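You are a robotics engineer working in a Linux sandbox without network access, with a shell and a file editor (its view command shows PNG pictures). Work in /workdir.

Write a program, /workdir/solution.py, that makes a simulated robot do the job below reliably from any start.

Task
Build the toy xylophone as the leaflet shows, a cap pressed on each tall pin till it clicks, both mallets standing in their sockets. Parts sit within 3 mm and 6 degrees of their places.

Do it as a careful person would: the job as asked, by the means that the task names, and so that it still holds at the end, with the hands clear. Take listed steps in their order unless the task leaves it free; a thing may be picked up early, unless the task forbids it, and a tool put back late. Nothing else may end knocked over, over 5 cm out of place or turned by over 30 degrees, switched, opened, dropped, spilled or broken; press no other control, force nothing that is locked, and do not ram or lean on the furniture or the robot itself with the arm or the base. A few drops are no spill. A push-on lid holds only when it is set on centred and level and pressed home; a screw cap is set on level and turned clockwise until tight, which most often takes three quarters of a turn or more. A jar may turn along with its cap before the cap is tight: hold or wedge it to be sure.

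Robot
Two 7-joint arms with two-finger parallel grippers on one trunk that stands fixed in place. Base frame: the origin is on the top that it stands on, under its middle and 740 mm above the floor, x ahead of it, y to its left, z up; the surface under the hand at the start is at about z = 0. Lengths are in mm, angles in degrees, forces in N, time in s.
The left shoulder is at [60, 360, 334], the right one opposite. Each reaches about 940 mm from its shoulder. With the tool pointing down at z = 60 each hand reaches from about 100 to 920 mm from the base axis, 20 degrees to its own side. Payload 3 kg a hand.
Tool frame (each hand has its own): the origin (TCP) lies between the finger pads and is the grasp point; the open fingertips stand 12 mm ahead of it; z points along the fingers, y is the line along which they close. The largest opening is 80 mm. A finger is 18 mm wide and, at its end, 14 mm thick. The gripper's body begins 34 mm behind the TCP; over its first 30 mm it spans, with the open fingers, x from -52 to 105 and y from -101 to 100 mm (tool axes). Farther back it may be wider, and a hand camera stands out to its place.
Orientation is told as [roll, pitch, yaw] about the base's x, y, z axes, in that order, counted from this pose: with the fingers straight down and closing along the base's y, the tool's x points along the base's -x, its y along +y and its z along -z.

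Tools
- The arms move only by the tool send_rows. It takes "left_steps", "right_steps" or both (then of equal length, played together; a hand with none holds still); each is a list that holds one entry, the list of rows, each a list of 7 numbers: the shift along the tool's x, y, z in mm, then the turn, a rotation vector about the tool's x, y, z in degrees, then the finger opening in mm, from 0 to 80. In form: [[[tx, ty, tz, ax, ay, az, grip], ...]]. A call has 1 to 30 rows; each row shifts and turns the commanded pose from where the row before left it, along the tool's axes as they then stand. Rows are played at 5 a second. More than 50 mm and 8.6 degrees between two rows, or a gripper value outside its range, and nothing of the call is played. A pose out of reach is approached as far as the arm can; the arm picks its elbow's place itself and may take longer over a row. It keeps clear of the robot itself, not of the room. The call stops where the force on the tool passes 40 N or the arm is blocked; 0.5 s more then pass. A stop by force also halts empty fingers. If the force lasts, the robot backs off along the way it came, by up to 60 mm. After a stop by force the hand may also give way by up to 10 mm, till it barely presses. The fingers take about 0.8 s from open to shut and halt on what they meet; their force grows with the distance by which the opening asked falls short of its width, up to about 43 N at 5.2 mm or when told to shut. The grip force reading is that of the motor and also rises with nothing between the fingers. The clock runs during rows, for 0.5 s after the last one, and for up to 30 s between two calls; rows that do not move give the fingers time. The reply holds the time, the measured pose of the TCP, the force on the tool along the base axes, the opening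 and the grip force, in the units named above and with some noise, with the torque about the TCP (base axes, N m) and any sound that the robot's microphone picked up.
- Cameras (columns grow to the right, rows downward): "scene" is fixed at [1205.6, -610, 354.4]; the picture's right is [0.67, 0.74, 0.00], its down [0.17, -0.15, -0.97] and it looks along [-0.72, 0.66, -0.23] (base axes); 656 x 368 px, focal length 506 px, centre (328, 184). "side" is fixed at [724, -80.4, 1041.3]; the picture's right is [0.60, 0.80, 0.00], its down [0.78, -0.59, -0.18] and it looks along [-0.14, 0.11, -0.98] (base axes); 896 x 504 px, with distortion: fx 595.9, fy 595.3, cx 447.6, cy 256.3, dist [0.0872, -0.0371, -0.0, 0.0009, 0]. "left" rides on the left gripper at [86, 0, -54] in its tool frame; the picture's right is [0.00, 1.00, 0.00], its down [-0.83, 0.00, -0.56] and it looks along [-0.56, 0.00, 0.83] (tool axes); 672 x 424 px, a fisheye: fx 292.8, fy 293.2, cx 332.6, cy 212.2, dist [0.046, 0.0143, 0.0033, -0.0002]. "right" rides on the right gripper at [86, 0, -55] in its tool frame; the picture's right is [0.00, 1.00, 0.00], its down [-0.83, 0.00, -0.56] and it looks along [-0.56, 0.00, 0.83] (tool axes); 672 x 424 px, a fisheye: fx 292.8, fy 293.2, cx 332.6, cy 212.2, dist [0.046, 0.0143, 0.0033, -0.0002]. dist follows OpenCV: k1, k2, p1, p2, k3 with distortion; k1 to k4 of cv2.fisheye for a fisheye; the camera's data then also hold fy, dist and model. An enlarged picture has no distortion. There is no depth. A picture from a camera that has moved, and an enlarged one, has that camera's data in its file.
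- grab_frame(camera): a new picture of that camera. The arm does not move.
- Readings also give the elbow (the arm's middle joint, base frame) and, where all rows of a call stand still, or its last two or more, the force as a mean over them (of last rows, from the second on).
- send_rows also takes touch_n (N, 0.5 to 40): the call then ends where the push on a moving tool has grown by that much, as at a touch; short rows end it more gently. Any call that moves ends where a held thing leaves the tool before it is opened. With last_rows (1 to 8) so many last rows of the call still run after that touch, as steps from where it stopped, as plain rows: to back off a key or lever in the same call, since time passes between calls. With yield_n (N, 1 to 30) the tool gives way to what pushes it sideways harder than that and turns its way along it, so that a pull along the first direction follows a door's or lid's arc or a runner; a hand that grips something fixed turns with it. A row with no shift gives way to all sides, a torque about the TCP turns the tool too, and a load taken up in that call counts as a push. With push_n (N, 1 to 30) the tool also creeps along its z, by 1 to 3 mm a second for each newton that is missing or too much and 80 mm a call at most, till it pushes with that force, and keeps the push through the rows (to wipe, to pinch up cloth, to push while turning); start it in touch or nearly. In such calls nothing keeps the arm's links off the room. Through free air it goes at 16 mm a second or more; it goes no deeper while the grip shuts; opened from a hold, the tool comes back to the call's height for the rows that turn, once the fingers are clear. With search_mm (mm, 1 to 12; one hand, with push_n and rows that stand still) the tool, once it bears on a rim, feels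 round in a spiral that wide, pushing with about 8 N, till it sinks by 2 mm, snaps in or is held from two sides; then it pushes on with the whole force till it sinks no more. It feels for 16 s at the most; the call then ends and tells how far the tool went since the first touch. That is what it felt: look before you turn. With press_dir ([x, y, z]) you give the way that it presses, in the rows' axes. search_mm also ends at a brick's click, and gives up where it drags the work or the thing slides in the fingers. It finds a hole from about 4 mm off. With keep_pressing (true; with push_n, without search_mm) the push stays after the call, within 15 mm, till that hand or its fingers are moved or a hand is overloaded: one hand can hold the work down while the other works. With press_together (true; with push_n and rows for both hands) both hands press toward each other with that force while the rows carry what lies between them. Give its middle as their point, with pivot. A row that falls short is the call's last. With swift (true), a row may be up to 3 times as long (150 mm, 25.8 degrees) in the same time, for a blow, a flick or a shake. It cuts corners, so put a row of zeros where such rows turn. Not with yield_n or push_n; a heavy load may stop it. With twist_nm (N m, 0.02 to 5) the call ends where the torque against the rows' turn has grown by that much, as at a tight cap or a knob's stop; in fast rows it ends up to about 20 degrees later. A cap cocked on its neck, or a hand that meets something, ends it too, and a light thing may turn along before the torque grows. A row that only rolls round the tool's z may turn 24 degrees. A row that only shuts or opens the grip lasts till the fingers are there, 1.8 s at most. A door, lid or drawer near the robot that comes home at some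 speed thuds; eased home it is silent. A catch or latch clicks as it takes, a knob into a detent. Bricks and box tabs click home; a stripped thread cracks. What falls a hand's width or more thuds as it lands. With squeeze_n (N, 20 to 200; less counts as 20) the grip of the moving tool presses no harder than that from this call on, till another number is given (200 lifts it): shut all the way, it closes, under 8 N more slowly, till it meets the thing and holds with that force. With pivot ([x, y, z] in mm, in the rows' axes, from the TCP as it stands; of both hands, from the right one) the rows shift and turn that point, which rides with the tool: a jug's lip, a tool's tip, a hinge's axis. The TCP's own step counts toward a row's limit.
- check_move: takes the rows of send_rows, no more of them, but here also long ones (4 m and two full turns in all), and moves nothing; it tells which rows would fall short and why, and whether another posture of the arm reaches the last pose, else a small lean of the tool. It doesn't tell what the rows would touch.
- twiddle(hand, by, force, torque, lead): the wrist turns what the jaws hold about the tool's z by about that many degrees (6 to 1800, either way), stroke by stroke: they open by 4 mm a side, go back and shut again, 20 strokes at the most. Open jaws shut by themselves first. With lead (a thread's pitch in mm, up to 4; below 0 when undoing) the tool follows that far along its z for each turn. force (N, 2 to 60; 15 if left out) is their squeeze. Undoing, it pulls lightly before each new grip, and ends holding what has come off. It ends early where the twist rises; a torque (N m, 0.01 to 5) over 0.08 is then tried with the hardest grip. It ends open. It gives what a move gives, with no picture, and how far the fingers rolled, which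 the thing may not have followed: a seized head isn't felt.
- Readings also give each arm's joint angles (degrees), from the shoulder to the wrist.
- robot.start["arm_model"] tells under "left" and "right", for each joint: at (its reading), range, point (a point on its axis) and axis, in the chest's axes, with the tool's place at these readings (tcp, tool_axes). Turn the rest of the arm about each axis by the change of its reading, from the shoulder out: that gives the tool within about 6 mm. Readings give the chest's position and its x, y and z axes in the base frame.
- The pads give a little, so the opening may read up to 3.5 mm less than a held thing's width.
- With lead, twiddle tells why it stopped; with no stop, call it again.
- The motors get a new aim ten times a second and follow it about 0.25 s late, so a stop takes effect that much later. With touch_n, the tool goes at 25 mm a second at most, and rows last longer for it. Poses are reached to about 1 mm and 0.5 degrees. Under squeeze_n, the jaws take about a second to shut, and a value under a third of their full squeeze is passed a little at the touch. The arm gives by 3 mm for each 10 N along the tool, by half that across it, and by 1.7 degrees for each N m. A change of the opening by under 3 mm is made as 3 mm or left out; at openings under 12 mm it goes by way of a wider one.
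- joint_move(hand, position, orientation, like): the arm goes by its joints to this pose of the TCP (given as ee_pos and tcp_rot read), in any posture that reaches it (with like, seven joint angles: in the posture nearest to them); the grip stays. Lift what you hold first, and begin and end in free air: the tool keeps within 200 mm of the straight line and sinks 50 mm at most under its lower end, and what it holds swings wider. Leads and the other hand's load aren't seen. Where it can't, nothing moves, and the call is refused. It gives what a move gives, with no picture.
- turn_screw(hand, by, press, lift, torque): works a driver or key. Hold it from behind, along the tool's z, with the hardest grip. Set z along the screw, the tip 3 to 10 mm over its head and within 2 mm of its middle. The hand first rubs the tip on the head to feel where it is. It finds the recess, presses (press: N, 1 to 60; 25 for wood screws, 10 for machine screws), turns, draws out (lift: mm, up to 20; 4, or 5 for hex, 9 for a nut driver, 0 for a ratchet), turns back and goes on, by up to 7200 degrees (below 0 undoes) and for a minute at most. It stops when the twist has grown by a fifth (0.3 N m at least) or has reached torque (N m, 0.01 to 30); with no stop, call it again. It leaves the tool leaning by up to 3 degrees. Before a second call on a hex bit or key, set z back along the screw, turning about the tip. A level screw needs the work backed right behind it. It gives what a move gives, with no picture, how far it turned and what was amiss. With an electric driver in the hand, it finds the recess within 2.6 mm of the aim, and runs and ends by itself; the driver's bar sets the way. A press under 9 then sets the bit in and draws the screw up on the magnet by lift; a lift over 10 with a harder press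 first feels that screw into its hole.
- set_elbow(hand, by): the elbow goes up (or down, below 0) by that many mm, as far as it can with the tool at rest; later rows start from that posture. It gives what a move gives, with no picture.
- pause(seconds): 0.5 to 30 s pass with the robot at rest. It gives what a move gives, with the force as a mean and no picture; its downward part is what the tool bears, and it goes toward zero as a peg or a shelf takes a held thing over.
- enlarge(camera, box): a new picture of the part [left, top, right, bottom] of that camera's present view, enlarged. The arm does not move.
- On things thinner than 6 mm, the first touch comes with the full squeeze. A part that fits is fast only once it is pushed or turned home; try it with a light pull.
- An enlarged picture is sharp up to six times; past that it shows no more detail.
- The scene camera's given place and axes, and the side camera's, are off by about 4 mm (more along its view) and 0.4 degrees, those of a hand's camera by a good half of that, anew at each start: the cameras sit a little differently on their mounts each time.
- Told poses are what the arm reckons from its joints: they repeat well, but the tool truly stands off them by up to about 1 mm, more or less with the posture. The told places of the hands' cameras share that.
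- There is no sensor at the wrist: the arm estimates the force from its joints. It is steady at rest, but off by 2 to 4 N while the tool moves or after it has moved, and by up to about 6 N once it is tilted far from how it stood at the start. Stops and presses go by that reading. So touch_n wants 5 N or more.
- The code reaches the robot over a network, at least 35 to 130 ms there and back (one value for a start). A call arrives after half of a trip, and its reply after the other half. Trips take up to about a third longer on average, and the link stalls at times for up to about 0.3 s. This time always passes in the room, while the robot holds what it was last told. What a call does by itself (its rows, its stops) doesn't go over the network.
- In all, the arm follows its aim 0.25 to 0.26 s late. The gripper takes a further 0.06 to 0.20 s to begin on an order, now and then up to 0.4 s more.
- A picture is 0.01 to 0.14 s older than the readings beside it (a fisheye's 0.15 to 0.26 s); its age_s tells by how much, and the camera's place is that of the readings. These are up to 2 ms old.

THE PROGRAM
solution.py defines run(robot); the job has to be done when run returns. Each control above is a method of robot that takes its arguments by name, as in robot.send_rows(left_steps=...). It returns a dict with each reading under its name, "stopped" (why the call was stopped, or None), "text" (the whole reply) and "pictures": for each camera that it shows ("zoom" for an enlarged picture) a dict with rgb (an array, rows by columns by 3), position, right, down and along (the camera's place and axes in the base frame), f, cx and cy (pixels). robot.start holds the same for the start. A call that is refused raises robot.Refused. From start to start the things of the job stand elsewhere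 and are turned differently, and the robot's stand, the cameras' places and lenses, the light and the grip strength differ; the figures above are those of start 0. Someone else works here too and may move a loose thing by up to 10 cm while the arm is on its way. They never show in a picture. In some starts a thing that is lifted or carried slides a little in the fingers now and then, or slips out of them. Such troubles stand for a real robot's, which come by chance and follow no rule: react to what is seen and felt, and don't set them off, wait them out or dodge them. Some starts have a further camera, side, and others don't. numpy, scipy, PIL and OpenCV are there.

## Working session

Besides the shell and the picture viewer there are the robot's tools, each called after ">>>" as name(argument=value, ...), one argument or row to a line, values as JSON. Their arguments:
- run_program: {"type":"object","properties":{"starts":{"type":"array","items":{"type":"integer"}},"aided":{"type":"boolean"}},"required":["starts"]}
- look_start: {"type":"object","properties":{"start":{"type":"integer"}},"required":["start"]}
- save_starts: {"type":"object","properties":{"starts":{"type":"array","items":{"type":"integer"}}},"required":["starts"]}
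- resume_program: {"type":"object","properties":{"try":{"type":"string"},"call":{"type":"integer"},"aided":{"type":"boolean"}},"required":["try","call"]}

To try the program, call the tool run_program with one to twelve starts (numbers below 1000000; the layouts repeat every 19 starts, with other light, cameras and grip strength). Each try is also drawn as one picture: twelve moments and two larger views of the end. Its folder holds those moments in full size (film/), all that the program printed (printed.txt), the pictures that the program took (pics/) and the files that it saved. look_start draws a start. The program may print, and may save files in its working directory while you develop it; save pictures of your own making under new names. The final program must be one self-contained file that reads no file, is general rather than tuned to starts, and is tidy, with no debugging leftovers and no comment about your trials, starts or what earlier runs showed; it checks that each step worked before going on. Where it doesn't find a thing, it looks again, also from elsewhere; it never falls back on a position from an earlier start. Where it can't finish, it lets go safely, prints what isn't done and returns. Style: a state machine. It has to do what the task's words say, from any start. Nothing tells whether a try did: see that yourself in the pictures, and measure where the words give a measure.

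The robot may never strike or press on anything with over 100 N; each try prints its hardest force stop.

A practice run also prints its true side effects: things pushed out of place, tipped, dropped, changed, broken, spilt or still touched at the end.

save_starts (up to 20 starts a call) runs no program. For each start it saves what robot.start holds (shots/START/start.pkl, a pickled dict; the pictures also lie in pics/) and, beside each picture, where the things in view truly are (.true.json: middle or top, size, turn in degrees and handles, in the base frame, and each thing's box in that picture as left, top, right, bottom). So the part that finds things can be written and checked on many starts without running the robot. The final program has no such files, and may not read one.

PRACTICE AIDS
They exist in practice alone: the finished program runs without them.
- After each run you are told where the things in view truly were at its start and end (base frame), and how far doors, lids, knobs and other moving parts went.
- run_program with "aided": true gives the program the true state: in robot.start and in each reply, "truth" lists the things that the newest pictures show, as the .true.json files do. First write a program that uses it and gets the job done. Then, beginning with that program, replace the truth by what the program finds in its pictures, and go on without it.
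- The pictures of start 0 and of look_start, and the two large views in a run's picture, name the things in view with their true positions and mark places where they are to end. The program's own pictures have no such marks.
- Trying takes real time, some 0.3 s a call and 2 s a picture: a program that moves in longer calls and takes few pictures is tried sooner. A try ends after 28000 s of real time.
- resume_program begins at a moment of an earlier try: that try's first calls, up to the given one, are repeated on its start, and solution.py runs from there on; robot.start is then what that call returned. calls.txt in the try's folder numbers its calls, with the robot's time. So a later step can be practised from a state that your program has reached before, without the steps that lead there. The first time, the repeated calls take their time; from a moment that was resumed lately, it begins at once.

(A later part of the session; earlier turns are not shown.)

```bash
cd /workdir && ls && wc -l src/* && cat src/a_geometry.py src/b_kit.py src/c_vision.py
```

```text
dev
pics
runs
shots
solution.py
src
start0
v
  103 src/a_geometry.py
  103 src/b_kit.py
  282 src/c_vision.py
  170 src/d_parts.py
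  130 src/e_scene.py
  142 src/f_arm.py
  224 src/g_plan.py
  491 src/h_builder.py
 1645 total
"""Builds the toy xylophone: eight bars on their pins, a cap on each tall pin, two mallets in their sockets.

Lengths are in mm and angles in degrees. The parts are found with the hand cameras alone.
"""
import copy
import heapq
import itertools
from dataclasses import dataclass

import cv2
import numpy as np
from scipy.spatial import cKDTree
from scipy.spatial.transform import Rotation

# ---------------------------------------------------------------- geometry

UP = np.array([0.0, 0.0, 1.0])


def unit(v):
    v = np.asarray(v, float)
    return v / (np.linalg.norm(v, axis=-1, keepdims=True) + 1e-12)


def turn(x=0.0, y=0.0, z=0.0):
    """The rotation matrix of a rotation vector."""
    return cv2.Rodrigues(np.radians([x, y, z], dtype=float))[0]


def turn_of(matrix):
    """The rotation vector of a rotation matrix."""
    return Rotation.from_matrix(matrix).as_rotvec(degrees=True)


def heading(v):
    return float(np.degrees(np.arctan2(v[1], v[0])))


def angle_between(a, b):
    return float(np.degrees(np.arccos(np.clip(unit(a) @ unit(b), -1, 1))))


def wrap(angle):
    return (angle + 180) % 360 - 180


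class Pose:
    """A rigid placement. `a @ b` chains two of them, `a(points)` maps points out of its frame."""

    def __init__(self, p=(0, 0, 0), R=np.eye(3)):
        self.p, self.R = np.array(p, float), np.array(R, float)

    def __matmul__(self, other):
        return Pose(self(other.p), self.R @ other.R)

    def __call__(self, points):
        return np.asarray(points, float) @ self.R.T + self.p

    @property
    def inverse(self):
        return Pose(-self.p @ self.R, self.R.T)

    @property
    def yaw(self):
        return heading(self.R[:, 0])

    def nudged(self, x=0.0, y=0.0, z=0.0, rx=0.0, ry=0.0, rz=0.0):
        """Shifted along and turned about its own axes."""
        return self @ Pose((x, y, z), turn(rx, ry, rz))

    def raised(self, by):
        return Pose(self.p + by * UP, self.R)

    def distance(self, other):
        return float(np.linalg.norm(self.p - other.p))


def upright(x, y, z, yaw):
    return Pose((x, y, z), turn(z=yaw))


def axes(x, z):
    """The rotation with this z axis and with its x axis as near to `x` as can be."""
    z = unit(z)
    y = unit(np.cross(z, x))
    return np.column_stack([np.cross(y, z), y, z])


def box(xs, ys, zs):
    return np.array(list(itertools.product(xs, ys, zs)), float)


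def lathe(*rings, centre=(0, 0), sides=32):
    """Points on circles about the z axis, each given as (radius, height)."""
    t = np.linspace(0, 2 * np.pi, sides, endpoint=False)
    return np.vstack([np.column_stack([centre[0] + r * np.cos(t), centre[1] + r * np.sin(t), np.full(sides, z)])
                      for r, z in rings])


def steps(low, high, spacing):
    return np.linspace(low, high, int(np.ceil((high - low) / spacing)) + 1)


# ---------------------------------------------------------------- the shapes of the kit

BARS = dict(red=150.0, orange=141.6, yellow=133.6, green=129.8, teal=122.6, blue=115.7, purple=109.2, pink=106.1)
BAR_WIDTH, BAR_HEIGHT, HOLE_RADIUS, HOLE_AT = 23.0, 10.0, 3.35, 0.276
CAP_RADIUS, CAP_HEIGHT, CAP_SEAT = 8.0, 15.0, 49.0
BALL_RADIUS, STICK_RADIUS, STICK_END, MALLET_SLOPE = 14.0, 6.0, 134.0, 3.4
PLATE_TOP, RAIL_TOP, TALL_PIN_TOP, SHORT_PIN_TOP, SLOT_PITCH = 12.0, 30.0, 51.0, 45.0, 37.0
SOCKETS, SOCKET_TOP = ((85.0, 72.2), (130.0, 72.2)), 37.0
LEAFLET_WIDTH, LEAFLET_HEIGHT, LEAFLET_SET_BACK = 426.0, 268.0, 143.0


MARK, ABOVE, BODY, BELOW, BOTTOM = range(5)


@dataclass
class Solid:
    """A convex piece of a thing and how it stands out in a picture. It hides pieces of later layers, unless it is a mark."""
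    points: np.ndarray
    look: str
    layer: int = BODY

    def at(self, pose):
        return Solid(pose(self.points), self.look, self.layer)


def pin_place(colour):
    """Where a bar's tall pin stands in the frame's axes; its short pin stands at minus that y."""
    return (list(BARS).index(colour) - 3.5) * SLOT_PITCH, HOLE_AT * BARS[colour]


def rail_solids():
    """The felt strips. The frame's origin is on the table; its x points to the short bars, its y to the sockets."""
    return [Solid(np.array([(x, side * (35.25 - 0.048 * x) + y, z)
                            for x, y, z in box((-146, 146), (-8, 8), (RAIL_TOP - 1.8, RAIL_TOP))]), "felt", BOTTOM)
            for side in (-1, 1)]


def bore_solid(number):
    return Solid(lathe((6.3, SOCKET_TOP - 1), centre=SOCKETS[number]), "hole", BOTTOM)


def pin_solids(colour, through_bar):
    """The tall and the short pin of a bar."""
    (x, y), foot = pin_place(colour), RAIL_TOP + BAR_HEIGHT * through_bar
    return [Solid(lathe((2.75, foot), (2.75, top - 3), (1.4, top), centre=(x, side * y), sides=16), "plain",
                  ABOVE if through_bar else BELOW)
            for side, top in ((1, TALL_PIN_TOP), (-1, SHORT_PIN_TOP))]


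def frame_cloud():
    """Points on the upper side of the bare frame."""
    plate = [(x, y, PLATE_TOP) for x in steps(-155, 155, 8) for y in steps(-85, 85, 12)]
    rails = [(x, side * (35.25 - 0.048 * x) + y, RAIL_TOP) for x in steps(-148, 148, 6) for y in (-8, 8) for side in (-1, 1)]
    pins = [pin.points[::4] for colour in BARS for pin in pin_solids(colour, False)]
    return np.vstack([plate, rails, *pins, *(lathe((10.5, SOCKET_TOP), centre=c, sides=12) for c in SOCKETS)])


def leaflet_cloud(spacing):
    """Origin in the middle of the lower edge, x towards the reader."""
    return np.array([(-LEAFLET_SET_BACK * z / LEAFLET_HEIGHT, y, z) for z in steps(0, LEAFLET_HEIGHT, spacing)
                     for y in steps(-LEAFLET_WIDTH / 2, LEAFLET_WIDTH / 2, spacing)])


def leaflet_solid():
    return Solid(leaflet_cloud(1000), "grey")


# ---------------------------------------------------------------- the shape of the hand

DOWN = turn(y=180)
FINGER_TIP, FINGER_HALF_WIDTH, FINGER_THICKNESS = 12.0, 9.0, 14.2
HAND_BOXES = [((-21, 21), (-100, 100), (-48, -35)), ((-32, 32), (-103, 103), (-110, -46)),
              ((-52, -30), (-19, 19), (-72, -34)), ((30, 110), (-22, 22), (-90, -47))]


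def pointing_down(x, y, z, yaw):
    return Pose((x, y, z), turn(z=yaw) @ DOWN)


def finger_boxes(opening):
    """The fingers as (x, y, z) ranges in the tool's axes, the two tips first."""
    return [((-half, half), sorted((side * opening / 2, side * (opening / 2 + thickness))), zs)
            for half, thickness, zs in ((FINGER_HALF_WIDTH, FINGER_THICKNESS, (0, FINGER_TIP)), (10, 17, (-8, 0)), (11, 27, (-36, -8)))
            for side in (-1, 1)]


def hand_solids(opening):
    """What the hand hides in a picture, in the tool's axes."""
    finger = np.vstack([box((-10, 10), (0, 15), (12.5, -6)), box((-12, 12), (2, 29), (-22, -40))]) + (0, opening / 2, 0)
    body = np.vstack([box(*ranges) for ranges in HAND_BOXES[:2]])
    return [Solid(points, "plain") for points in (finger, finger * (1, -1, 1), body)]


def fingertip_height(tool):
    return float(tool(box((-FINGER_HALF_WIDTH, FINGER_HALF_WIDTH), (0,), (FINGER_TIP,)))[:, 2].min())


def tool_over(x, tips, yaw, pitch):
    """A tool pose in a part's axes that has its lowest fingertip corner at the height `tips`."""
    tool = pointing_down(x, 0, 0, yaw).nudged(ry=pitch)
    return tool.raised(tips - fingertip_height(tool))


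# ---------------------------------------------------------------- vision

PALETTE = dict(wood=(145, 113, 77), grey=(200, 189, 168), red=(160, 50, 44), orange=(187, 108, 46),
               yellow=(195, 161, 55), green=(84, 133, 70), teal=(46, 121, 106), blue=(55, 88, 133),
               purple=(117, 76, 132), pink=(193, 109, 127))
SHEEN = dict(wood=0.0, grey=0.0, red=0.25, orange=0.2, yellow=0.4, green=0.5, teal=0.4, blue=0.4, purple=0.4, pink=0.35)


def chroma(rgb):
    rgb = np.asarray(rgb, np.float32) + 2
    return rgb / rgb.sum(-1, keepdims=True)


def palette_shares(rgb):
    """How likely each colour of the palette is for each pixel. Sheen may have shifted a colour towards grey."""
    hues = chroma(list(PALETTE.values()))
    paling = (hues[1] - hues) * np.array(list(SHEEN.values()), np.float32)[:, None]
    tint, extent = chroma(rgb), (paling ** 2).sum(1)
    along = tint @ paling.T - (hues * paling).sum(1)
    paled = np.clip(along / (extent + 1e-9), 0, 1)
    near = (2 * tint @ hues.T - (hues ** 2).sum(1) + paled * (2 * along - paled * extent)) / (2 * 0.025 ** 2)
    near = np.exp(near - near.max(-1, keepdims=True))
    return near / near.sum(-1, keepdims=True)


def likeness(rgb, look, shares=None):
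    """How well pixels, balanced on the table's wood, match a look: 0 to 1."""
    shade = rgb.sum(-1) / sum(PALETTE["wood"])
    if look == "hole":
        return np.clip(-0.7 * np.log(shade + 0.02) + 0.4, 0, 3)
    shares = palette_shares(rgb) if shares is None else shares
    share = shares[..., list(PALETTE).index(look if look in PALETTE else "grey")]
    if look == "felt":
        return share * np.clip((1.0 - shade) / 0.25, 0, 1)
    if look == "white":
        return share * np.clip((shade - 0.4) / 0.3, 0, 1)
    return share


def balanced(rgb):
    """The picture scaled so that the table's wood takes its reference colour."""
    sample = rgb[::4, ::4].reshape(-1, 3).astype(np.float32)
    sample = sample[(sample.sum(1) > 100) & (sample.max(1) < 250)]
    tints, wood = chroma(sample), np.array(PALETTE["wood"], np.float32)
    for radius in (0.06, 0.04, 0.03, 0.02, 0.02):
        near = np.linalg.norm(tints - chroma(wood), axis=1) < radius
        if near.sum() > 200:
            wood = np.median(sample[near], axis=0)
    return rgb * (np.array(PALETTE["wood"], np.float32) / wood)


class View:
    """One picture of a hand's camera. `mount` corrects the camera's told place, in the camera's axes."""

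    def __init__(self, picture, tool, opening, mount):
        self.rgb, self.tool = balanced(picture["rgb"]), tool
        self.camera = Pose(picture["position"], np.column_stack([picture[k] for k in ("right", "down", "along")])) @ mount
        self.focal = np.array([picture["f"], picture.get("fy", picture["f"])])
        self.centre = np.array([picture["cx"], picture["cy"]]) - 0.5
        self.fisheye = picture["dist"] if picture.get("model") == "fisheye" else None
        rows, columns = np.indices(self.rgb.shape[:2])
        near_rim = np.hypot(columns - self.centre[0], rows - self.centre[1]) > self.focal[0]
        beyond_lens = near_rim & (picture["rgb"].max(-1) <= 8)
        self.clear = cv2.erode((~beyond_lens).astype(np.uint8), np.ones((7, 7), np.uint8), borderValue=0)
        self.clear = self.without([solid.at(tool) for solid in hand_solids(opening)])

    def project(self, q):
        """Pixels of points given in the camera's axes."""
        if self.fisheye is None:
            flat = q[..., :2] / np.maximum(q[..., 2:], 1)
        else:
            radius = np.linalg.norm(q[..., :2], axis=-1, keepdims=True) + 1e-9
            t = np.minimum(np.arctan2(radius, q[..., 2:]), 1.6)
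            flat = q[..., :2] / radius * t * (1 + sum(k * t ** (2 * i + 2) for i, k in enumerate(self.fisheye)))
        return np.clip(flat * self.focal + self.centre, -8000, 8000)

    def pixels(self, points):
        return self.project(self.camera.inverse(points))

    def paint(self, image, solid, value):
        polygon = np.round(self.pixels(outline(solid.points, self.camera.p, 4.0)[0])).astype(np.int32)
        cv2.fillPoly(image, [polygon], value)
        cv2.polylines(image, [polygon], True, value, 3)

    def without(self, solids):
        """The mask of usable pixels, less those that these solids cover."""
        mask = self.clear.copy()
        for solid in solids:
            self.paint(mask, solid, 0)
        return mask

    def ranking(self, solids, covers):
        """Numbers solids from front to back. Returns a picture of the foremost number at each pixel, and the numbers."""
        order = sorted(solids, key=lambda s: (s.layer, np.linalg.norm(s.points.mean(0) - self.camera.p)), reverse=True)
        ranks, foremost = {id(s): len(order) - i for i, s in enumerate(order)}, np.full(self.clear.shape, 255, np.uint8)
        for solid in order[1:]:
            if solid.layer != MARK:
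                self.paint(foremost, solid, ranks[id(solid)])
        return foremost * self.without(covers), [ranks[id(s)] for s in solids]

    def sees(self, points, mask=None):
        return sample(self.clear if mask is None else mask, self.pixels(points)[None], cv2.INTER_NEAREST)[0] > 0


def sample(image, pixels, how=cv2.INTER_LINEAR):
    return cv2.remap(image, pixels.astype(np.float32), None, how)


def outline(points, eye, spacing):
    """Points along the silhouette of a convex solid seen from `eye`, and the direction in which it runs there."""
    sight = unit(unit(points - eye).mean(0))
    local = (points - eye) @ axes((0.3, 0.5, 0.1), sight)
    flat = local[:, :2] / np.maximum(local[:, 2:], 1e-3)
    corners = points[cv2.convexHull((1000 * flat).astype(np.float32), returnPoints=False)[:, 0]]
    sides = np.roll(corners, -1, 0) - corners
    lengths = np.linalg.norm(sides, axis=1)
    ends = np.cumsum(lengths)
    along = steps(0, ends[-1], min(spacing, ends[-1] / 16))[:-1] + 0.01
    side = np.searchsorted(ends, along)
    direction = unit(sides[side])
    return corners[side] + direction * (along - ends[side] + lengths[side])[:, None], direction


@dataclass
class Edges:
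    """Outline points of a thing in its own axes, with the edges that one picture shows near them."""
    view: View
    points: np.ndarray
    normals: np.ndarray
    targets: np.ndarray
    scale: np.ndarray
    found: np.ndarray
    filled: np.ndarray

    def misfit(self, pose, mount):
        """How far, in mm, each point lies from its edge."""
        pixels = self.view.project(((self.view.camera @ mount).inverse @ pose)(self.points))
        return ((pixels - self.targets) * self.normals).sum(1) * self.scale

    def sides(self):
        """For each point, which of the four sides of the outline it lies on in the picture."""
        return np.round(np.arctan2(*self.normals.T) / (np.pi / 2)).astype(int) % 4


def find_edges(view, foremost, rank, solid, pose, span):
    """Looks up to `span` mm to either side of the solid's outline for a step from its look to another."""
    points, direction = outline(solid.points, pose.inverse(view.camera.p), 2.0)
    pixels = view.pixels(pose(points))
    normals = unit(view.pixels(pose(points + 0.2 * direction)) - pixels) @ np.array([[0, -1], [1, 0]])
    scale = np.linalg.norm(pose(points) - view.camera.p, axis=1) / view.focal[0]
    reach = int(np.ceil(2 * max(span / np.median(scale), 1.5)))
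    offsets = np.arange(-reach - 5, reach + 6) / 2
    comb = pixels[:, None] + normals[:, None] * offsets[:, None]
    usable = sample(foremost, comb, cv2.INTER_NEAREST) >= rank
    profile = cv2.GaussianBlur(sample(view.rgb, comb), (5, 3), 1.0, sigmaY=0.6)
    step = np.linalg.norm(profile[:, 6:-4] - profile[:, 4:-6], axis=-1) / (profile[:, 5:-5].sum(-1) + 100)
    score = step * (usable[:, :-10] & usable[:, 10:] & usable[:, 5:-5])
    alike = np.ones(usable.shape) if solid.look == "plain" else likeness(profile, solid.look)
    score = score * np.clip(0.15 + alike[:, :-10] - alike[:, 10:], 0, 0.75)
    best = (score * (1 - 0.4 * (offsets[5:-5] / offsets[-6]) ** 2)).argmax(1)
    rows, inner = np.arange(len(best)), np.clip(best, 1, 2 * reach - 1)
    before, peak, after = (step[rows, inner + i] for i in (-1, 0, 1))
    fine = np.clip(0.5 * (before - after) / np.minimum(before - 2 * peak + after, -1e-6), -1, 1)
    targets = pixels + normals * ((inner + fine - reach) / 2)[:, None]
    found = (best == inner) & (score[rows, best] > 0) & (peak > 0.01)
    seen = usable[:, reach:reach + 11].all(1)
    return Edges(view, points[seen], normals[seen], targets[seen], scale[seen], found[seen], alike[seen, reach])


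@dataclass
class Fit:
    """A fitted pose. Of the `length` outline points in sight, a share `support` lies on edges and a share `fill`
    has the right look on its inner side. `balance` is the support when each side of each piece counts the same."""
    pose: Pose
    mount: Pose
    length: int
    support: float = 0.0
    fill: float = 0.0
    balance: float = 0.0

    @property
    def quality(self):
        return self.support * min(1.0, self.fill + 0.3)

    @property
    def merit(self):
        return (self.support + 2 * self.balance) / 3


def fit(views, solids, pose, freedom, spans, covers=(), mount_freedom=(0,) * 6):
    """Moves a thing until its outline lies on the edges in the pictures, looking less far in each of `spans`.

    `freedom` tells how far it may be expected to shift along and turn about each of its axes. `covers` are other
    solids, in the base frame, that hide parts of it. With `mount_freedom` the camera's place is fitted too.
    """
    freedom = np.array([*freedom, *mount_freedom], float)
    basis = np.eye(12)[freedom > 0]
    stiffness = np.diag(freedom[freedom > 0] ** -2.0)
    rankings = [view.ranking([solid.at(pose) for solid in solids], covers) for view in views]
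    x, edges = np.zeros(12), []

    def placed(x):
        return pose.nudged(*x[:6]), Pose().nudged(*x[6:])

    def misfits(x):
        return np.concatenate([e.misfit(*placed(x)) for e in edges])

    for span in spans:
        now, mount = placed(x)
        edges = [find_edges(view, foremost, rank, solid, view.camera @ (view.camera @ mount).inverse @ now, span)
                 for view, (foremost, ranks) in zip(views, rankings) for solid, rank in zip(solids, ranks)]
        found, scale = (np.concatenate([getattr(e, name) for e in edges]) for name in ("found", "scale"))
        if found.sum() < 6:
            return Fit(pose, Pose(), len(found))
        misfit = misfits(x)
        slopes = np.column_stack([(misfits(x + 0.01 * b) - misfit) / 0.01 for b in basis])
        change = np.zeros(len(basis))
        for softness in (1.0, 0.5, 0.3, 0.2, 0.2):
            left = misfit + slopes @ change
            weight = found / (1 + (left / np.maximum(softness * span, 0.5 * scale)) ** 2) / (0.5 + scale) ** 2
            change -= np.linalg.solve(slopes.T @ (slopes * weight[:, None]) + stiffness,
                                      slopes.T @ (left * weight) + stiffness @ (basis @ x + change))
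        x = x + change @ basis
    on_edge = found & (np.abs(misfits(x)) < 0.3 + 0.7 * scale)
    filled = np.concatenate([e.filled for e in edges]) > 0.3
    sides = np.concatenate([4 * n + e.sides() for n, e in enumerate(edges)])
    counts = np.bincount(sides)
    balance = (np.bincount(sides, on_edge)[counts >= 3] / counts[counts >= 3]).sum() / max((counts >= 3).sum(), 1)
    return Fit(*placed(x), len(found), float(on_edge.mean()), float(filled.mean()), float(balance))


class Plan:
    """A view redrawn as seen from above, for a square of a level plane and a rim around it."""

    def __init__(self, view, centre, half, rim, height, cell, covers=()):
        self.cell, self.height, self.corner = cell, height, np.asarray(centre[:2], float) - half - rim
        xs, ys = np.meshgrid(*(c + np.arange(0, 2 * (half + rim), cell) for c in self.corner))
        self.inside = np.maximum(abs(xs - centre[0]), abs(ys - centre[1])) <= half
        pixels = view.pixels(np.dstack([xs, ys, np.full(xs.shape, height)]))
        self.rgb, self.seen = sample(view.rgb, pixels), sample(view.without(covers), pixels, cv2.INTER_NEAREST)
        self.shares = palette_shares(self.rgb)

    def matches(self, patches, yaws, least, apart):
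        """Poses in the square at which a pattern fits, best first.

        A patch is (look, polygons, weight) and adds its weight times the mean likeness inside its polygons.
        """
        maps = {look: likeness(self.rgb, look, self.shares).astype(np.float32) * self.seen for look in {p[0] for p in patches}}
        size = int(max(np.linalg.norm(polygon, axis=1).max() for p in patches for polygon in p[1]) / self.cell) + 2
        best, best_yaw = np.full(self.seen.shape, -np.inf, np.float32), np.zeros(self.seen.shape)
        for yaw in yaws:
            kernels = {look: 0 for look in maps}
            for look, polygons, weight in patches:
                stamp = np.zeros((2 * size + 1,) * 2, np.uint8)
                cv2.fillPoly(stamp, [np.round(8 * (polygon @ turn(z=yaw)[:2, :2].T / self.cell + size)).astype(np.int32)
                                     for polygon in polygons], 1, shift=3)
                kernels[look] = kernels[look] + stamp.astype(np.float32) * (weight / int(stamp.sum()))
            score = sum(cv2.filter2D(maps[look], -1, kernels[look], borderType=cv2.BORDER_CONSTANT) for look in maps)
            best_yaw[score > best] = yaw
            best = np.maximum(best, score)
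        found = []
        while best.max() > least and len(found) < 16:
            row, column = np.unravel_index(best.argmax(), best.shape)
            if self.inside[row, column]:
                place = self.corner + self.cell * np.array([column, row])
                found.append(upright(*place, self.height, best_yaw[row, column]))
            cv2.circle(best, (int(column), int(row)), int(apart / self.cell), -np.inf, -1)
        return found


def best_fit(fits):
    return max(fits, key=lambda f: f.quality * np.sqrt(f.length), default=None)


def rectangle(x0, x1, y0, y1):
    return np.array([(x0, y0), (x1, y0), (x1, y1), (x0, y1)], float)


def disc(radius):
    return lathe((radius, 0))[:, :2]
```

```bash
cd /workdir && cat src/d_parts.py src/e_scene.py
```

```text
# ---------------------------------------------------------------- the parts

ON_TABLE = (20, 20, 0, 0, 0, 20)
ON_RAILS = RAIL_TOP + BAR_HEIGHT / 2


class Part:
    """A loose or seated part. A grip is the pose of the tool in the part's axes.

    Each kind tells its `solids` as pictures show them (and `details` that only close-ups show), a `cloud` of points
    to keep clear of, its `grips` with what speaks against each, how it lies on the table, and how to find it there.
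    """
    details = []
    slips = list(itertools.product((0, -6, 6), (0,), (0, -7, 7, -15, 15)))

    def __init__(self, pose=None):
        self.pose = pose

    def covers(self):
        return [solid.at(self.pose) for solid in self.solids if solid.layer != MARK]

    def like(self, other):
        return self.name == other.name

    def offsets(self, view, seat):
        """How far the part is from its seat, or None if it is not seen there."""
        seen = fit([view], self.solids[:1], seat, (2, 2, 2, 0, 0, 0), (4, 2, 1))
        return seen.pose.p[None] - seat.p if seen.quality > 0.45 and seen.pose.distance(seat) < 6 else None

    def find_in_hand(self, view, pose):
        """Fits a held part to a close-up. It may have slid or swung between the fingers since it was at `pose`."""
        solids, pinch = self.solids + self.details, view.tool.nudged(z=4)
        first = fit([view], solids, pose, self.in_hand, (2.5, 1.5, 0.8, 0.5))
        if first.merit > 0.94:
            return first
        starts = [pinch.nudged(x=shift, rx=roll, ry=lean) @ pinch.inverse @ pose for shift, roll, lean in self.slips]
        other = max((fit([view], solids, start, self.slipped, (4, 2.5, 1.5, 0.8, 0.5)) for start in starts), key=lambda f: f.merit)
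        return other if other.merit > max(first.merit + 0.06, 0.65) else first


class Bar(Part):
    """Origin in the middle, x along the bar."""
    width, in_hand, slipped = BAR_WIDTH, (8, 0.5, 2, 0.5, 8, 0.5), (8, 0.5, 4, 0.5, 6, 0.5)

    def __init__(self, colour, pose=None):
        super().__init__(pose)
        self.colour, self.name, self.half = colour, f"{colour} bar", BARS[colour] / 2
        self.holes = np.array([(side * HOLE_AT * BARS[colour], 0, BAR_HEIGHT / 2) for side in (-1, 1)])
        ys, zs = (-BAR_WIDTH / 2, BAR_WIDTH / 2), (-BAR_HEIGHT / 2, BAR_HEIGHT / 2)
        self.solids = [Solid(box((-self.half, self.half), ys, zs), colour),
                       *(Solid(lathe((HOLE_RADIUS, 0)) + hole, "hole", MARK) for hole in self.holes)]
        self.cloud = np.vstack([box(steps(-self.half, self.half, 5), (*ys, 0), zs[1:]),
                                box(steps(-self.half, self.half, 10), ys, zs[:1])])
        self.marks = box(np.linspace(-0.9, 0.9, 6) * self.half, (0,), zs[1:])

    def grips(self):
        """Upright or slightly leaning anywhere along the bar; leaning far only outwards, near an end."""
        alongs = (0, -12, 12, -25, 25, 12 - self.half, self.half - 12)
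        holds = list(itertools.product(alongs, (0, -10, 10, -20, 20), (7, 4.5), (0, 180)))
        holds += [(along, pitch, 6, 180 * (along < 0)) for along in alongs[3:] for pitch in (30, 37)]
        return [(tool_over(along, BAR_HEIGHT / 2 - depth - abs(pitch) / 15, yaw, pitch),
                 (along / 18) ** 2 + (pitch / 7) ** 2 + 1.5 * (7 - depth)) for along, pitch, depth, yaw in holds]

    def lying(self, x, y, yaw):
        return upright(x, y, BAR_HEIGHT / 2, yaw)

    def offsets(self, view, seat):
        """How far each hole is from where it belongs, or None if the bar is not seen on its pins."""
        starts = [seat, seat.raised(4), seat.nudged(z=3, ry=4), seat.nudged(z=3, ry=-4)]
        fits = [fit([view], self.solids[:1], start, (3, 3, 3, 1, 3, 2), (3, 1.5, 1)) for start in starts]
        best = max(fits, key=lambda f: f.support + 0.05 * (f is fits[0]))
        offsets = best.pose(self.holes) - seat(self.holes)
        return offsets if best.quality > 0.5 and np.abs(offsets[:, :2]).max() < 2.5 else None

    def find(self, view, plan, covers):
        beside = [rectangle(-self.half, self.half, y - 3, y + 3) for y in (-24, 24)]
        ends = [rectangle(x - 4, x + 4, -10, 10) for x in (-self.half - 10, self.half + 10)]
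        patches = [(self.colour, [rectangle(-self.half, self.half, -10, 10)], 1.0),
                   (self.colour, beside, -0.6), (self.colour, ends, -0.3)]
        best = best_fit(fit([view], self.solids, self.lying(*pose.p[:2], pose.yaw), ON_TABLE, (8, 5, 3, 2, 1), covers)
                        for pose in plan.matches(patches, range(0, 180, 5), 0.3, 40)[:2])
        return [Bar(self.colour, best.pose)] if best and best.quality > 0.55 and best.length > 120 else []


class Cap(Part):
    """Origin in the middle, z out of the closed top."""
    name, width, in_hand, slipped = "cap", 2 * CAP_RADIUS, (3, 0.3, 0.3, 0, 0.7, 0), (3, 1, 3, 0, 4, 0)
    solids = [Solid(lathe((6.2, -7.5), (7.8, -5.5), (CAP_RADIUS, 0), (CAP_RADIUS, 5.0), (5.5, 7.5)), "white")]
    details = [Solid(lathe((5.5, 7.5)), "plain", MARK)]
    cloud = lathe((CAP_RADIUS, -6.5), (CAP_RADIUS, 6.0), (3.0, 7.5), sides=12)
    marks = lathe((3.0, 5.0), sides=4)

    def grips(self):
        return [(tool_over(0, tips - CAP_HEIGHT / 2, yaw, pitch), (pitch / 5) ** 2 + (tips - 3.5))
                for pitch in (0, -15, 15) for tips in (3.5, 7) for yaw in range(0, 360, 15)]

    def lying(self, x, y, yaw):
        return upright(x, y, CAP_HEIGHT / 2, yaw)

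    def find(self, view, plan, covers):
        ring = [disc(22), disc(15)]
        patches = [("white", [disc(7)], 1.0), ("grey", ring, -1.5), ("wood", ring, 0.3)]
        fits = [fit([view], self.solids, self.lying(*pose.p[:2], 0), (9, 9, 0, 0, 0, 0), (4, 2, 1), covers)
                for pose in plan.matches(patches, [0], 0.55, 15)]
        return [Cap(f.pose) for f in fits if f.quality > 0.55 and f.length > 25]


class Mallet(Part):
    """Origin in the middle of the ball, x along the stick."""
    name, width, in_hand, slipped = "mallet", 2 * STICK_RADIUS, (1, 1, 1, 0, 4, 4), (3, 1, 3, 0, 4, 3)
    slips = list(itertools.product((0,), (0, -4, 4), (0, -4, 4, -8, 8, -13, 13, -19, 19)))
    ball = Solid(lathe(*[(BALL_RADIUS * np.sin(t), BALL_RADIUS * np.cos(t)) for t in steps(0, np.pi, 0.13)], sides=48), "red")
    stick = Solid(lathe((STICK_RADIUS, BALL_RADIUS), (STICK_RADIUS, STICK_END - 1.5), (STICK_RADIUS - 1.5, STICK_END))
                  @ turn(y=90).T, "plain")
    solids = [ball, stick]
    cloud = np.vstack([ball.points[::11], lathe(*[(STICK_RADIUS, x) for x in steps(16, STICK_END, 8)], sides=8) @ turn(y=90).T])
    marks = lathe((5.0, 5.0), sides=4)
    by_ball = Pose((-2, 0, 0), turn(y=90))

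    def grips(self):
        return [(tool_over(along, -7.5, yaw, pitch), ((along - 65) / 12) ** 2 + (pitch / 7) ** 2)
                for along in (65, 55, 78, 40, 100, 120) for pitch in (0, -10, 10, -20, 20) for yaw in (180, 0)]

    def lying(self, x, y, yaw):
        return upright(x, y, BALL_RADIUS, yaw).nudged(ry=MALLET_SLOPE)

    def find(self, view, plan, covers):
        found = []
        for pose in plan.matches([("red", [disc(12)], 1.0), ("red", [disc(27), disc(21)], -2.0)], [0], 0.5, 30)[:4]:
            ball = fit([view], [self.ball], upright(*pose.p[:2], BALL_RADIUS, 0), (9, 9, 0, 0, 0, 0), (6, 3, 1.5), covers)
            if ball.quality > 0.4 and ball.length > 30:
                start = self.lying(*ball.pose.p[:2], self.stick_heading(view, ball.pose.p, covers))
                found.append(fit([view], self.solids, start, (3, 3, 0, 0, 0, 3), (3, 1.5, 1), covers))
        return [Mallet(f.pose) for f in found if f.quality > 0.55]

    def stick_heading(self, view, ball, covers):
        """The direction from a ball in which two long edges run, a stick's width apart, with lit wood between them."""
        yaws, grid = np.arange(0, 360, 1.5), box(steps(25, STICK_END - 5, 3), np.arange(-10, 11), (0,))
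        pixels = view.pixels(np.array([self.lying(*ball[:2], yaw)(grid) for yaw in yaws]))
        rgb = sample(view.rgb, pixels).reshape(len(yaws), -1, 21, 3)
        seen = sample(view.without(covers), pixels, cv2.INTER_NEAREST).reshape(rgb.shape[:3]).min(2)
        core = rgb[:, :, 7:14].mean(2)
        shade = np.log(rgb.sum(-1) + 20) * (seen * (likeness(core, "wood") + likeness(core, "yellow")))[..., None]
        score = 0
        for stretch in np.array_split(shade, 3, axis=1):
            slope = np.abs(np.median(stretch[..., 2:] - stretch[..., :-2], axis=1))
            lit = np.median(stretch[..., 8:13].mean(-1) - stretch[..., [1, 2, 18, 19]].mean(-1), axis=1)
            score = score + (slope[:, :7].max(1) * slope[:, -7:].max(1)) ** 0.25 * np.clip(1 + 3 * lit, 0.3, 1.3)
        return yaws[score.argmax()]


@dataclass(eq=False)
class Step:
    """One part of the leaflet and its seat in the frame's axes."""
    part: Part
    seat: Pose
    words: str
    placed: bool = False
    done: bool = False
    troubles: int = 0


def leaflet_steps():
    bars = [Step(Bar(c), upright(pin_place(c)[0], 0, ON_RAILS, 90), f"the {c} bar on its pins") for c in BARS]
    caps = [Step(Cap(), Pose((*pin_place(c), CAP_SEAT)), f"a cap on the {c} bar's tall pin") for c in BARS]
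    mallets = [Step(Mallet(), Pose((*socket, PLATE_TOP + STICK_END), turn(y=90)), f"a mallet in socket {number}")
               for number, socket in enumerate(SOCKETS, 1)]
    return bars + caps + mallets


# ---------------------------------------------------------------- what is known of the table


class Scene:
    """The frame, the leaflet's stand and the parts, as last seen."""

    def __init__(self):
        self.steps, self.loose = leaflet_steps(), []
        self.frame = self.leaflet = None
        self.frame_cloud, self.leaflet_cloud = frame_cloud(), leaflet_cloud(12)
        self.trodden = np.zeros((0, 2))

    def seated(self, kind=Part):
        return [step for step in self.steps if step.done and isinstance(step.part, kind)]

    def seated_solids(self, kind):
        """In the frame's axes."""
        return [solid.at(step.seat) for step in self.seated(kind) for solid in step.part.solids if solid.layer != MARK]

    def covers(self, kind=Part):
        """What may hide other things: the leaflet and the seated parts of a kind."""
        leaflet = [leaflet_solid().at(self.leaflet)] if self.leaflet else []
        return leaflet + [solid.at(self.frame) for solid in self.seated_solids(kind)]

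    def obstacles(self, without=None):
        clouds = [part.pose(part.cloud) for part in self.loose if part is not without]
        if self.leaflet:
            clouds.append(self.leaflet(self.leaflet_cloud))
        if self.frame:
            clouds += [self.frame(self.frame_cloud), *((self.frame @ s.seat)(s.part.cloud) for s in self.seated())]
        return np.vstack([np.zeros((0, 3)), *clouds])

    def forget(self, part):
        self.loose = [other for other in self.loose if other is not part]

    def on_table(self, points):
        """Whether points lie within the part of the table on which things have been seen."""
        hull = cv2.convexHull(self.trodden.astype(np.float32))
        return all(cv2.pointPolygonTest(hull, (float(x), float(y)), False) >= 0 for x, y in points[:, :2])

    def note_table(self):
        clouds = [part.pose(part.cloud) for part in self.loose if not isinstance(part, Cap)] + [self.frame(self.frame_cloud)]
        self.trodden = np.vstack([self.trodden, *(cloud[:, :2] for cloud in clouds)])

    def frame_solids(self, fine):
        bars = {step.part.colour for step in self.seated(Bar)}
        capped = len(self.seated(Cap))
        solids = rail_solids() + [bore_solid(n) for n in range(len(self.seated(Mallet)), len(SOCKETS))]
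        if fine:
            solids += [pin for n, c in enumerate(BARS) for pin in pin_solids(c, c in bars)[n < capped:]]
        return solids + self.seated_solids(Bar)

    def find_frame(self, view, centre, half):
        """The best fit of the frame, with what it carries by now, anywhere in a square."""
        bars = [(s.look, [s.points[[1, 3, 7, 5], :2]], 1 / len(BARS)) for s in self.seated_solids(Bar)]
        rails = [solid.points[[1, 3, 7, 5], :2] for solid in rail_solids()]
        beside = [rail + (0, side * 17) for rail in rails for side in (-1, 1)]
        ends = [rectangle(x - 8, x + 8, -50, 50) for x in (-158, 158)]
        patches = [("felt", rails, 1.0), ("felt", beside, -0.8), ("felt", ends, -0.3), *bars]
        covers = self.covers(())
        matches = Plan(view, centre, half, 170, RAIL_TOP + 4 * bool(bars), 3.0, covers).matches(patches, range(0, 360, 3), 0.25, 100)
        best = best_fit(fit([view], self.frame_solids(False), upright(*pose.p[:2], 0, pose.yaw + flip), ON_TABLE,
                            (8, 5, 3, 2), covers) for pose in matches[:2] for flip in (0, 180))
        return best if best and best.quality > 0.55 and best.length > 400 else None

    def track_frame(self, views, covers=()):
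        """Measures the frame near where it was. Returns whether it is still there.

        The rails tell little about a shift along them, so the pins are tried at several such shifts.
        """
        covers, solids = [*covers, *self.covers((Cap, Mallet))], self.frame_solids(True)

        def refined(pose):
            return fit(views, solids, pose, (3, 3, 0, 0, 0, 2), (2.5, 1.5, 1, 0.8), covers)

        best = refined(self.frame)
        if best.support < 0.68 or best.pose.distance(self.frame) > 1.8:
            rough = fit(views, self.frame_solids(False), self.frame, (0.3, 20, 0, 0, 0, 20), (6, 3), covers).pose
            starts = [best.pose] + [rough.nudged(x=x) for x in (-7, -3.5, 0, 3.5, 7)]
            best = refined(max(map(refined, starts), key=lambda f: f.support).pose)
        if best.support < 0.52 or best.length < 150:
            return False
        self.frame = best.pose
        return True

    def refind_frame(self, view, covers):
        """Looks for the frame farther around where it was. Returns whether it is found."""
        found = self.find_frame(view, self.frame.p, 160)
        if found:
            self.frame = found.pose
        return bool(found) and self.track_frame([view], covers)

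    @staticmethod
    def find_leaflet(view, centre, half):
        side = LEAFLET_WIDTH / 2
        front, ends = rectangle(3, 20, -side, side), [rectangle(-12, 0, y - 15, y + 15) for y in (-side - 20, side + 20)]
        patches = [("grey", [rectangle(-25, -2, -side, side)], 1.0), ("wood", [front], 0.5), ("grey", [front], -0.5),
                   ("grey", ends, -0.4)]
        matches = Plan(view, centre, half, 100, 0.0, 5.0).matches(patches, range(0, 360, 3), 0.7, 60)
        best = best_fit(fit([view], [leaflet_solid()], pose, (40, 40, 0, 0, 0, 10), (30, 20, 10, 5, 3))
                        for pose in matches[:3] if pose.inverse(view.camera.p)[0] > 0)
        return best if best and best.quality > 0.45 and best.fill > 0.8 else None

    def scan(self, view, centre, half, covers=()):
        """Brings the list of loose parts up to date for a square of the table. Returns those that it saw."""
        covers = [*covers, *self.covers()]
        mask, cell = view.without(covers), 2.0 if half < 200 else 2.5
        self.loose = [part for part in self.loose if not self.is_gone(part, view, mask)]
        plan = Plan(view, centre, half, 85, BAR_HEIGHT, cell, covers)
        wanted, seen = {step.part.name: step.part for step in self.steps if not step.done}, []
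        for kind in wanted.values():
            if isinstance(kind, Mallet):
                covers += [s for part in self.loose if part.name == "red bar" for s in part.covers()]
                plan = Plan(view, centre, half, 30, BALL_RADIUS, cell, covers)
            for new in kind.find(view, plan, covers):
                apart = np.inf if isinstance(new, Bar) else 15
                self.loose = [old for old in self.loose if not (old.like(new) and old.pose.distance(new.pose) < apart)] + [new]
                seen.append(new)
        return seen

    @staticmethod
    def is_gone(part, view, mask):
        """Whether the picture shows the part's place and nothing of the part there."""
        marks = part.pose(part.marks)
        if not view.sees(marks, mask).all() or part.pose.distance(view.camera) > 450:
            return False
        look = part.solids[0].look
        return likeness(sample(view.rgb, view.pixels(marks)[None]), "grey" if look == "white" else look).mean() < 0.1
```

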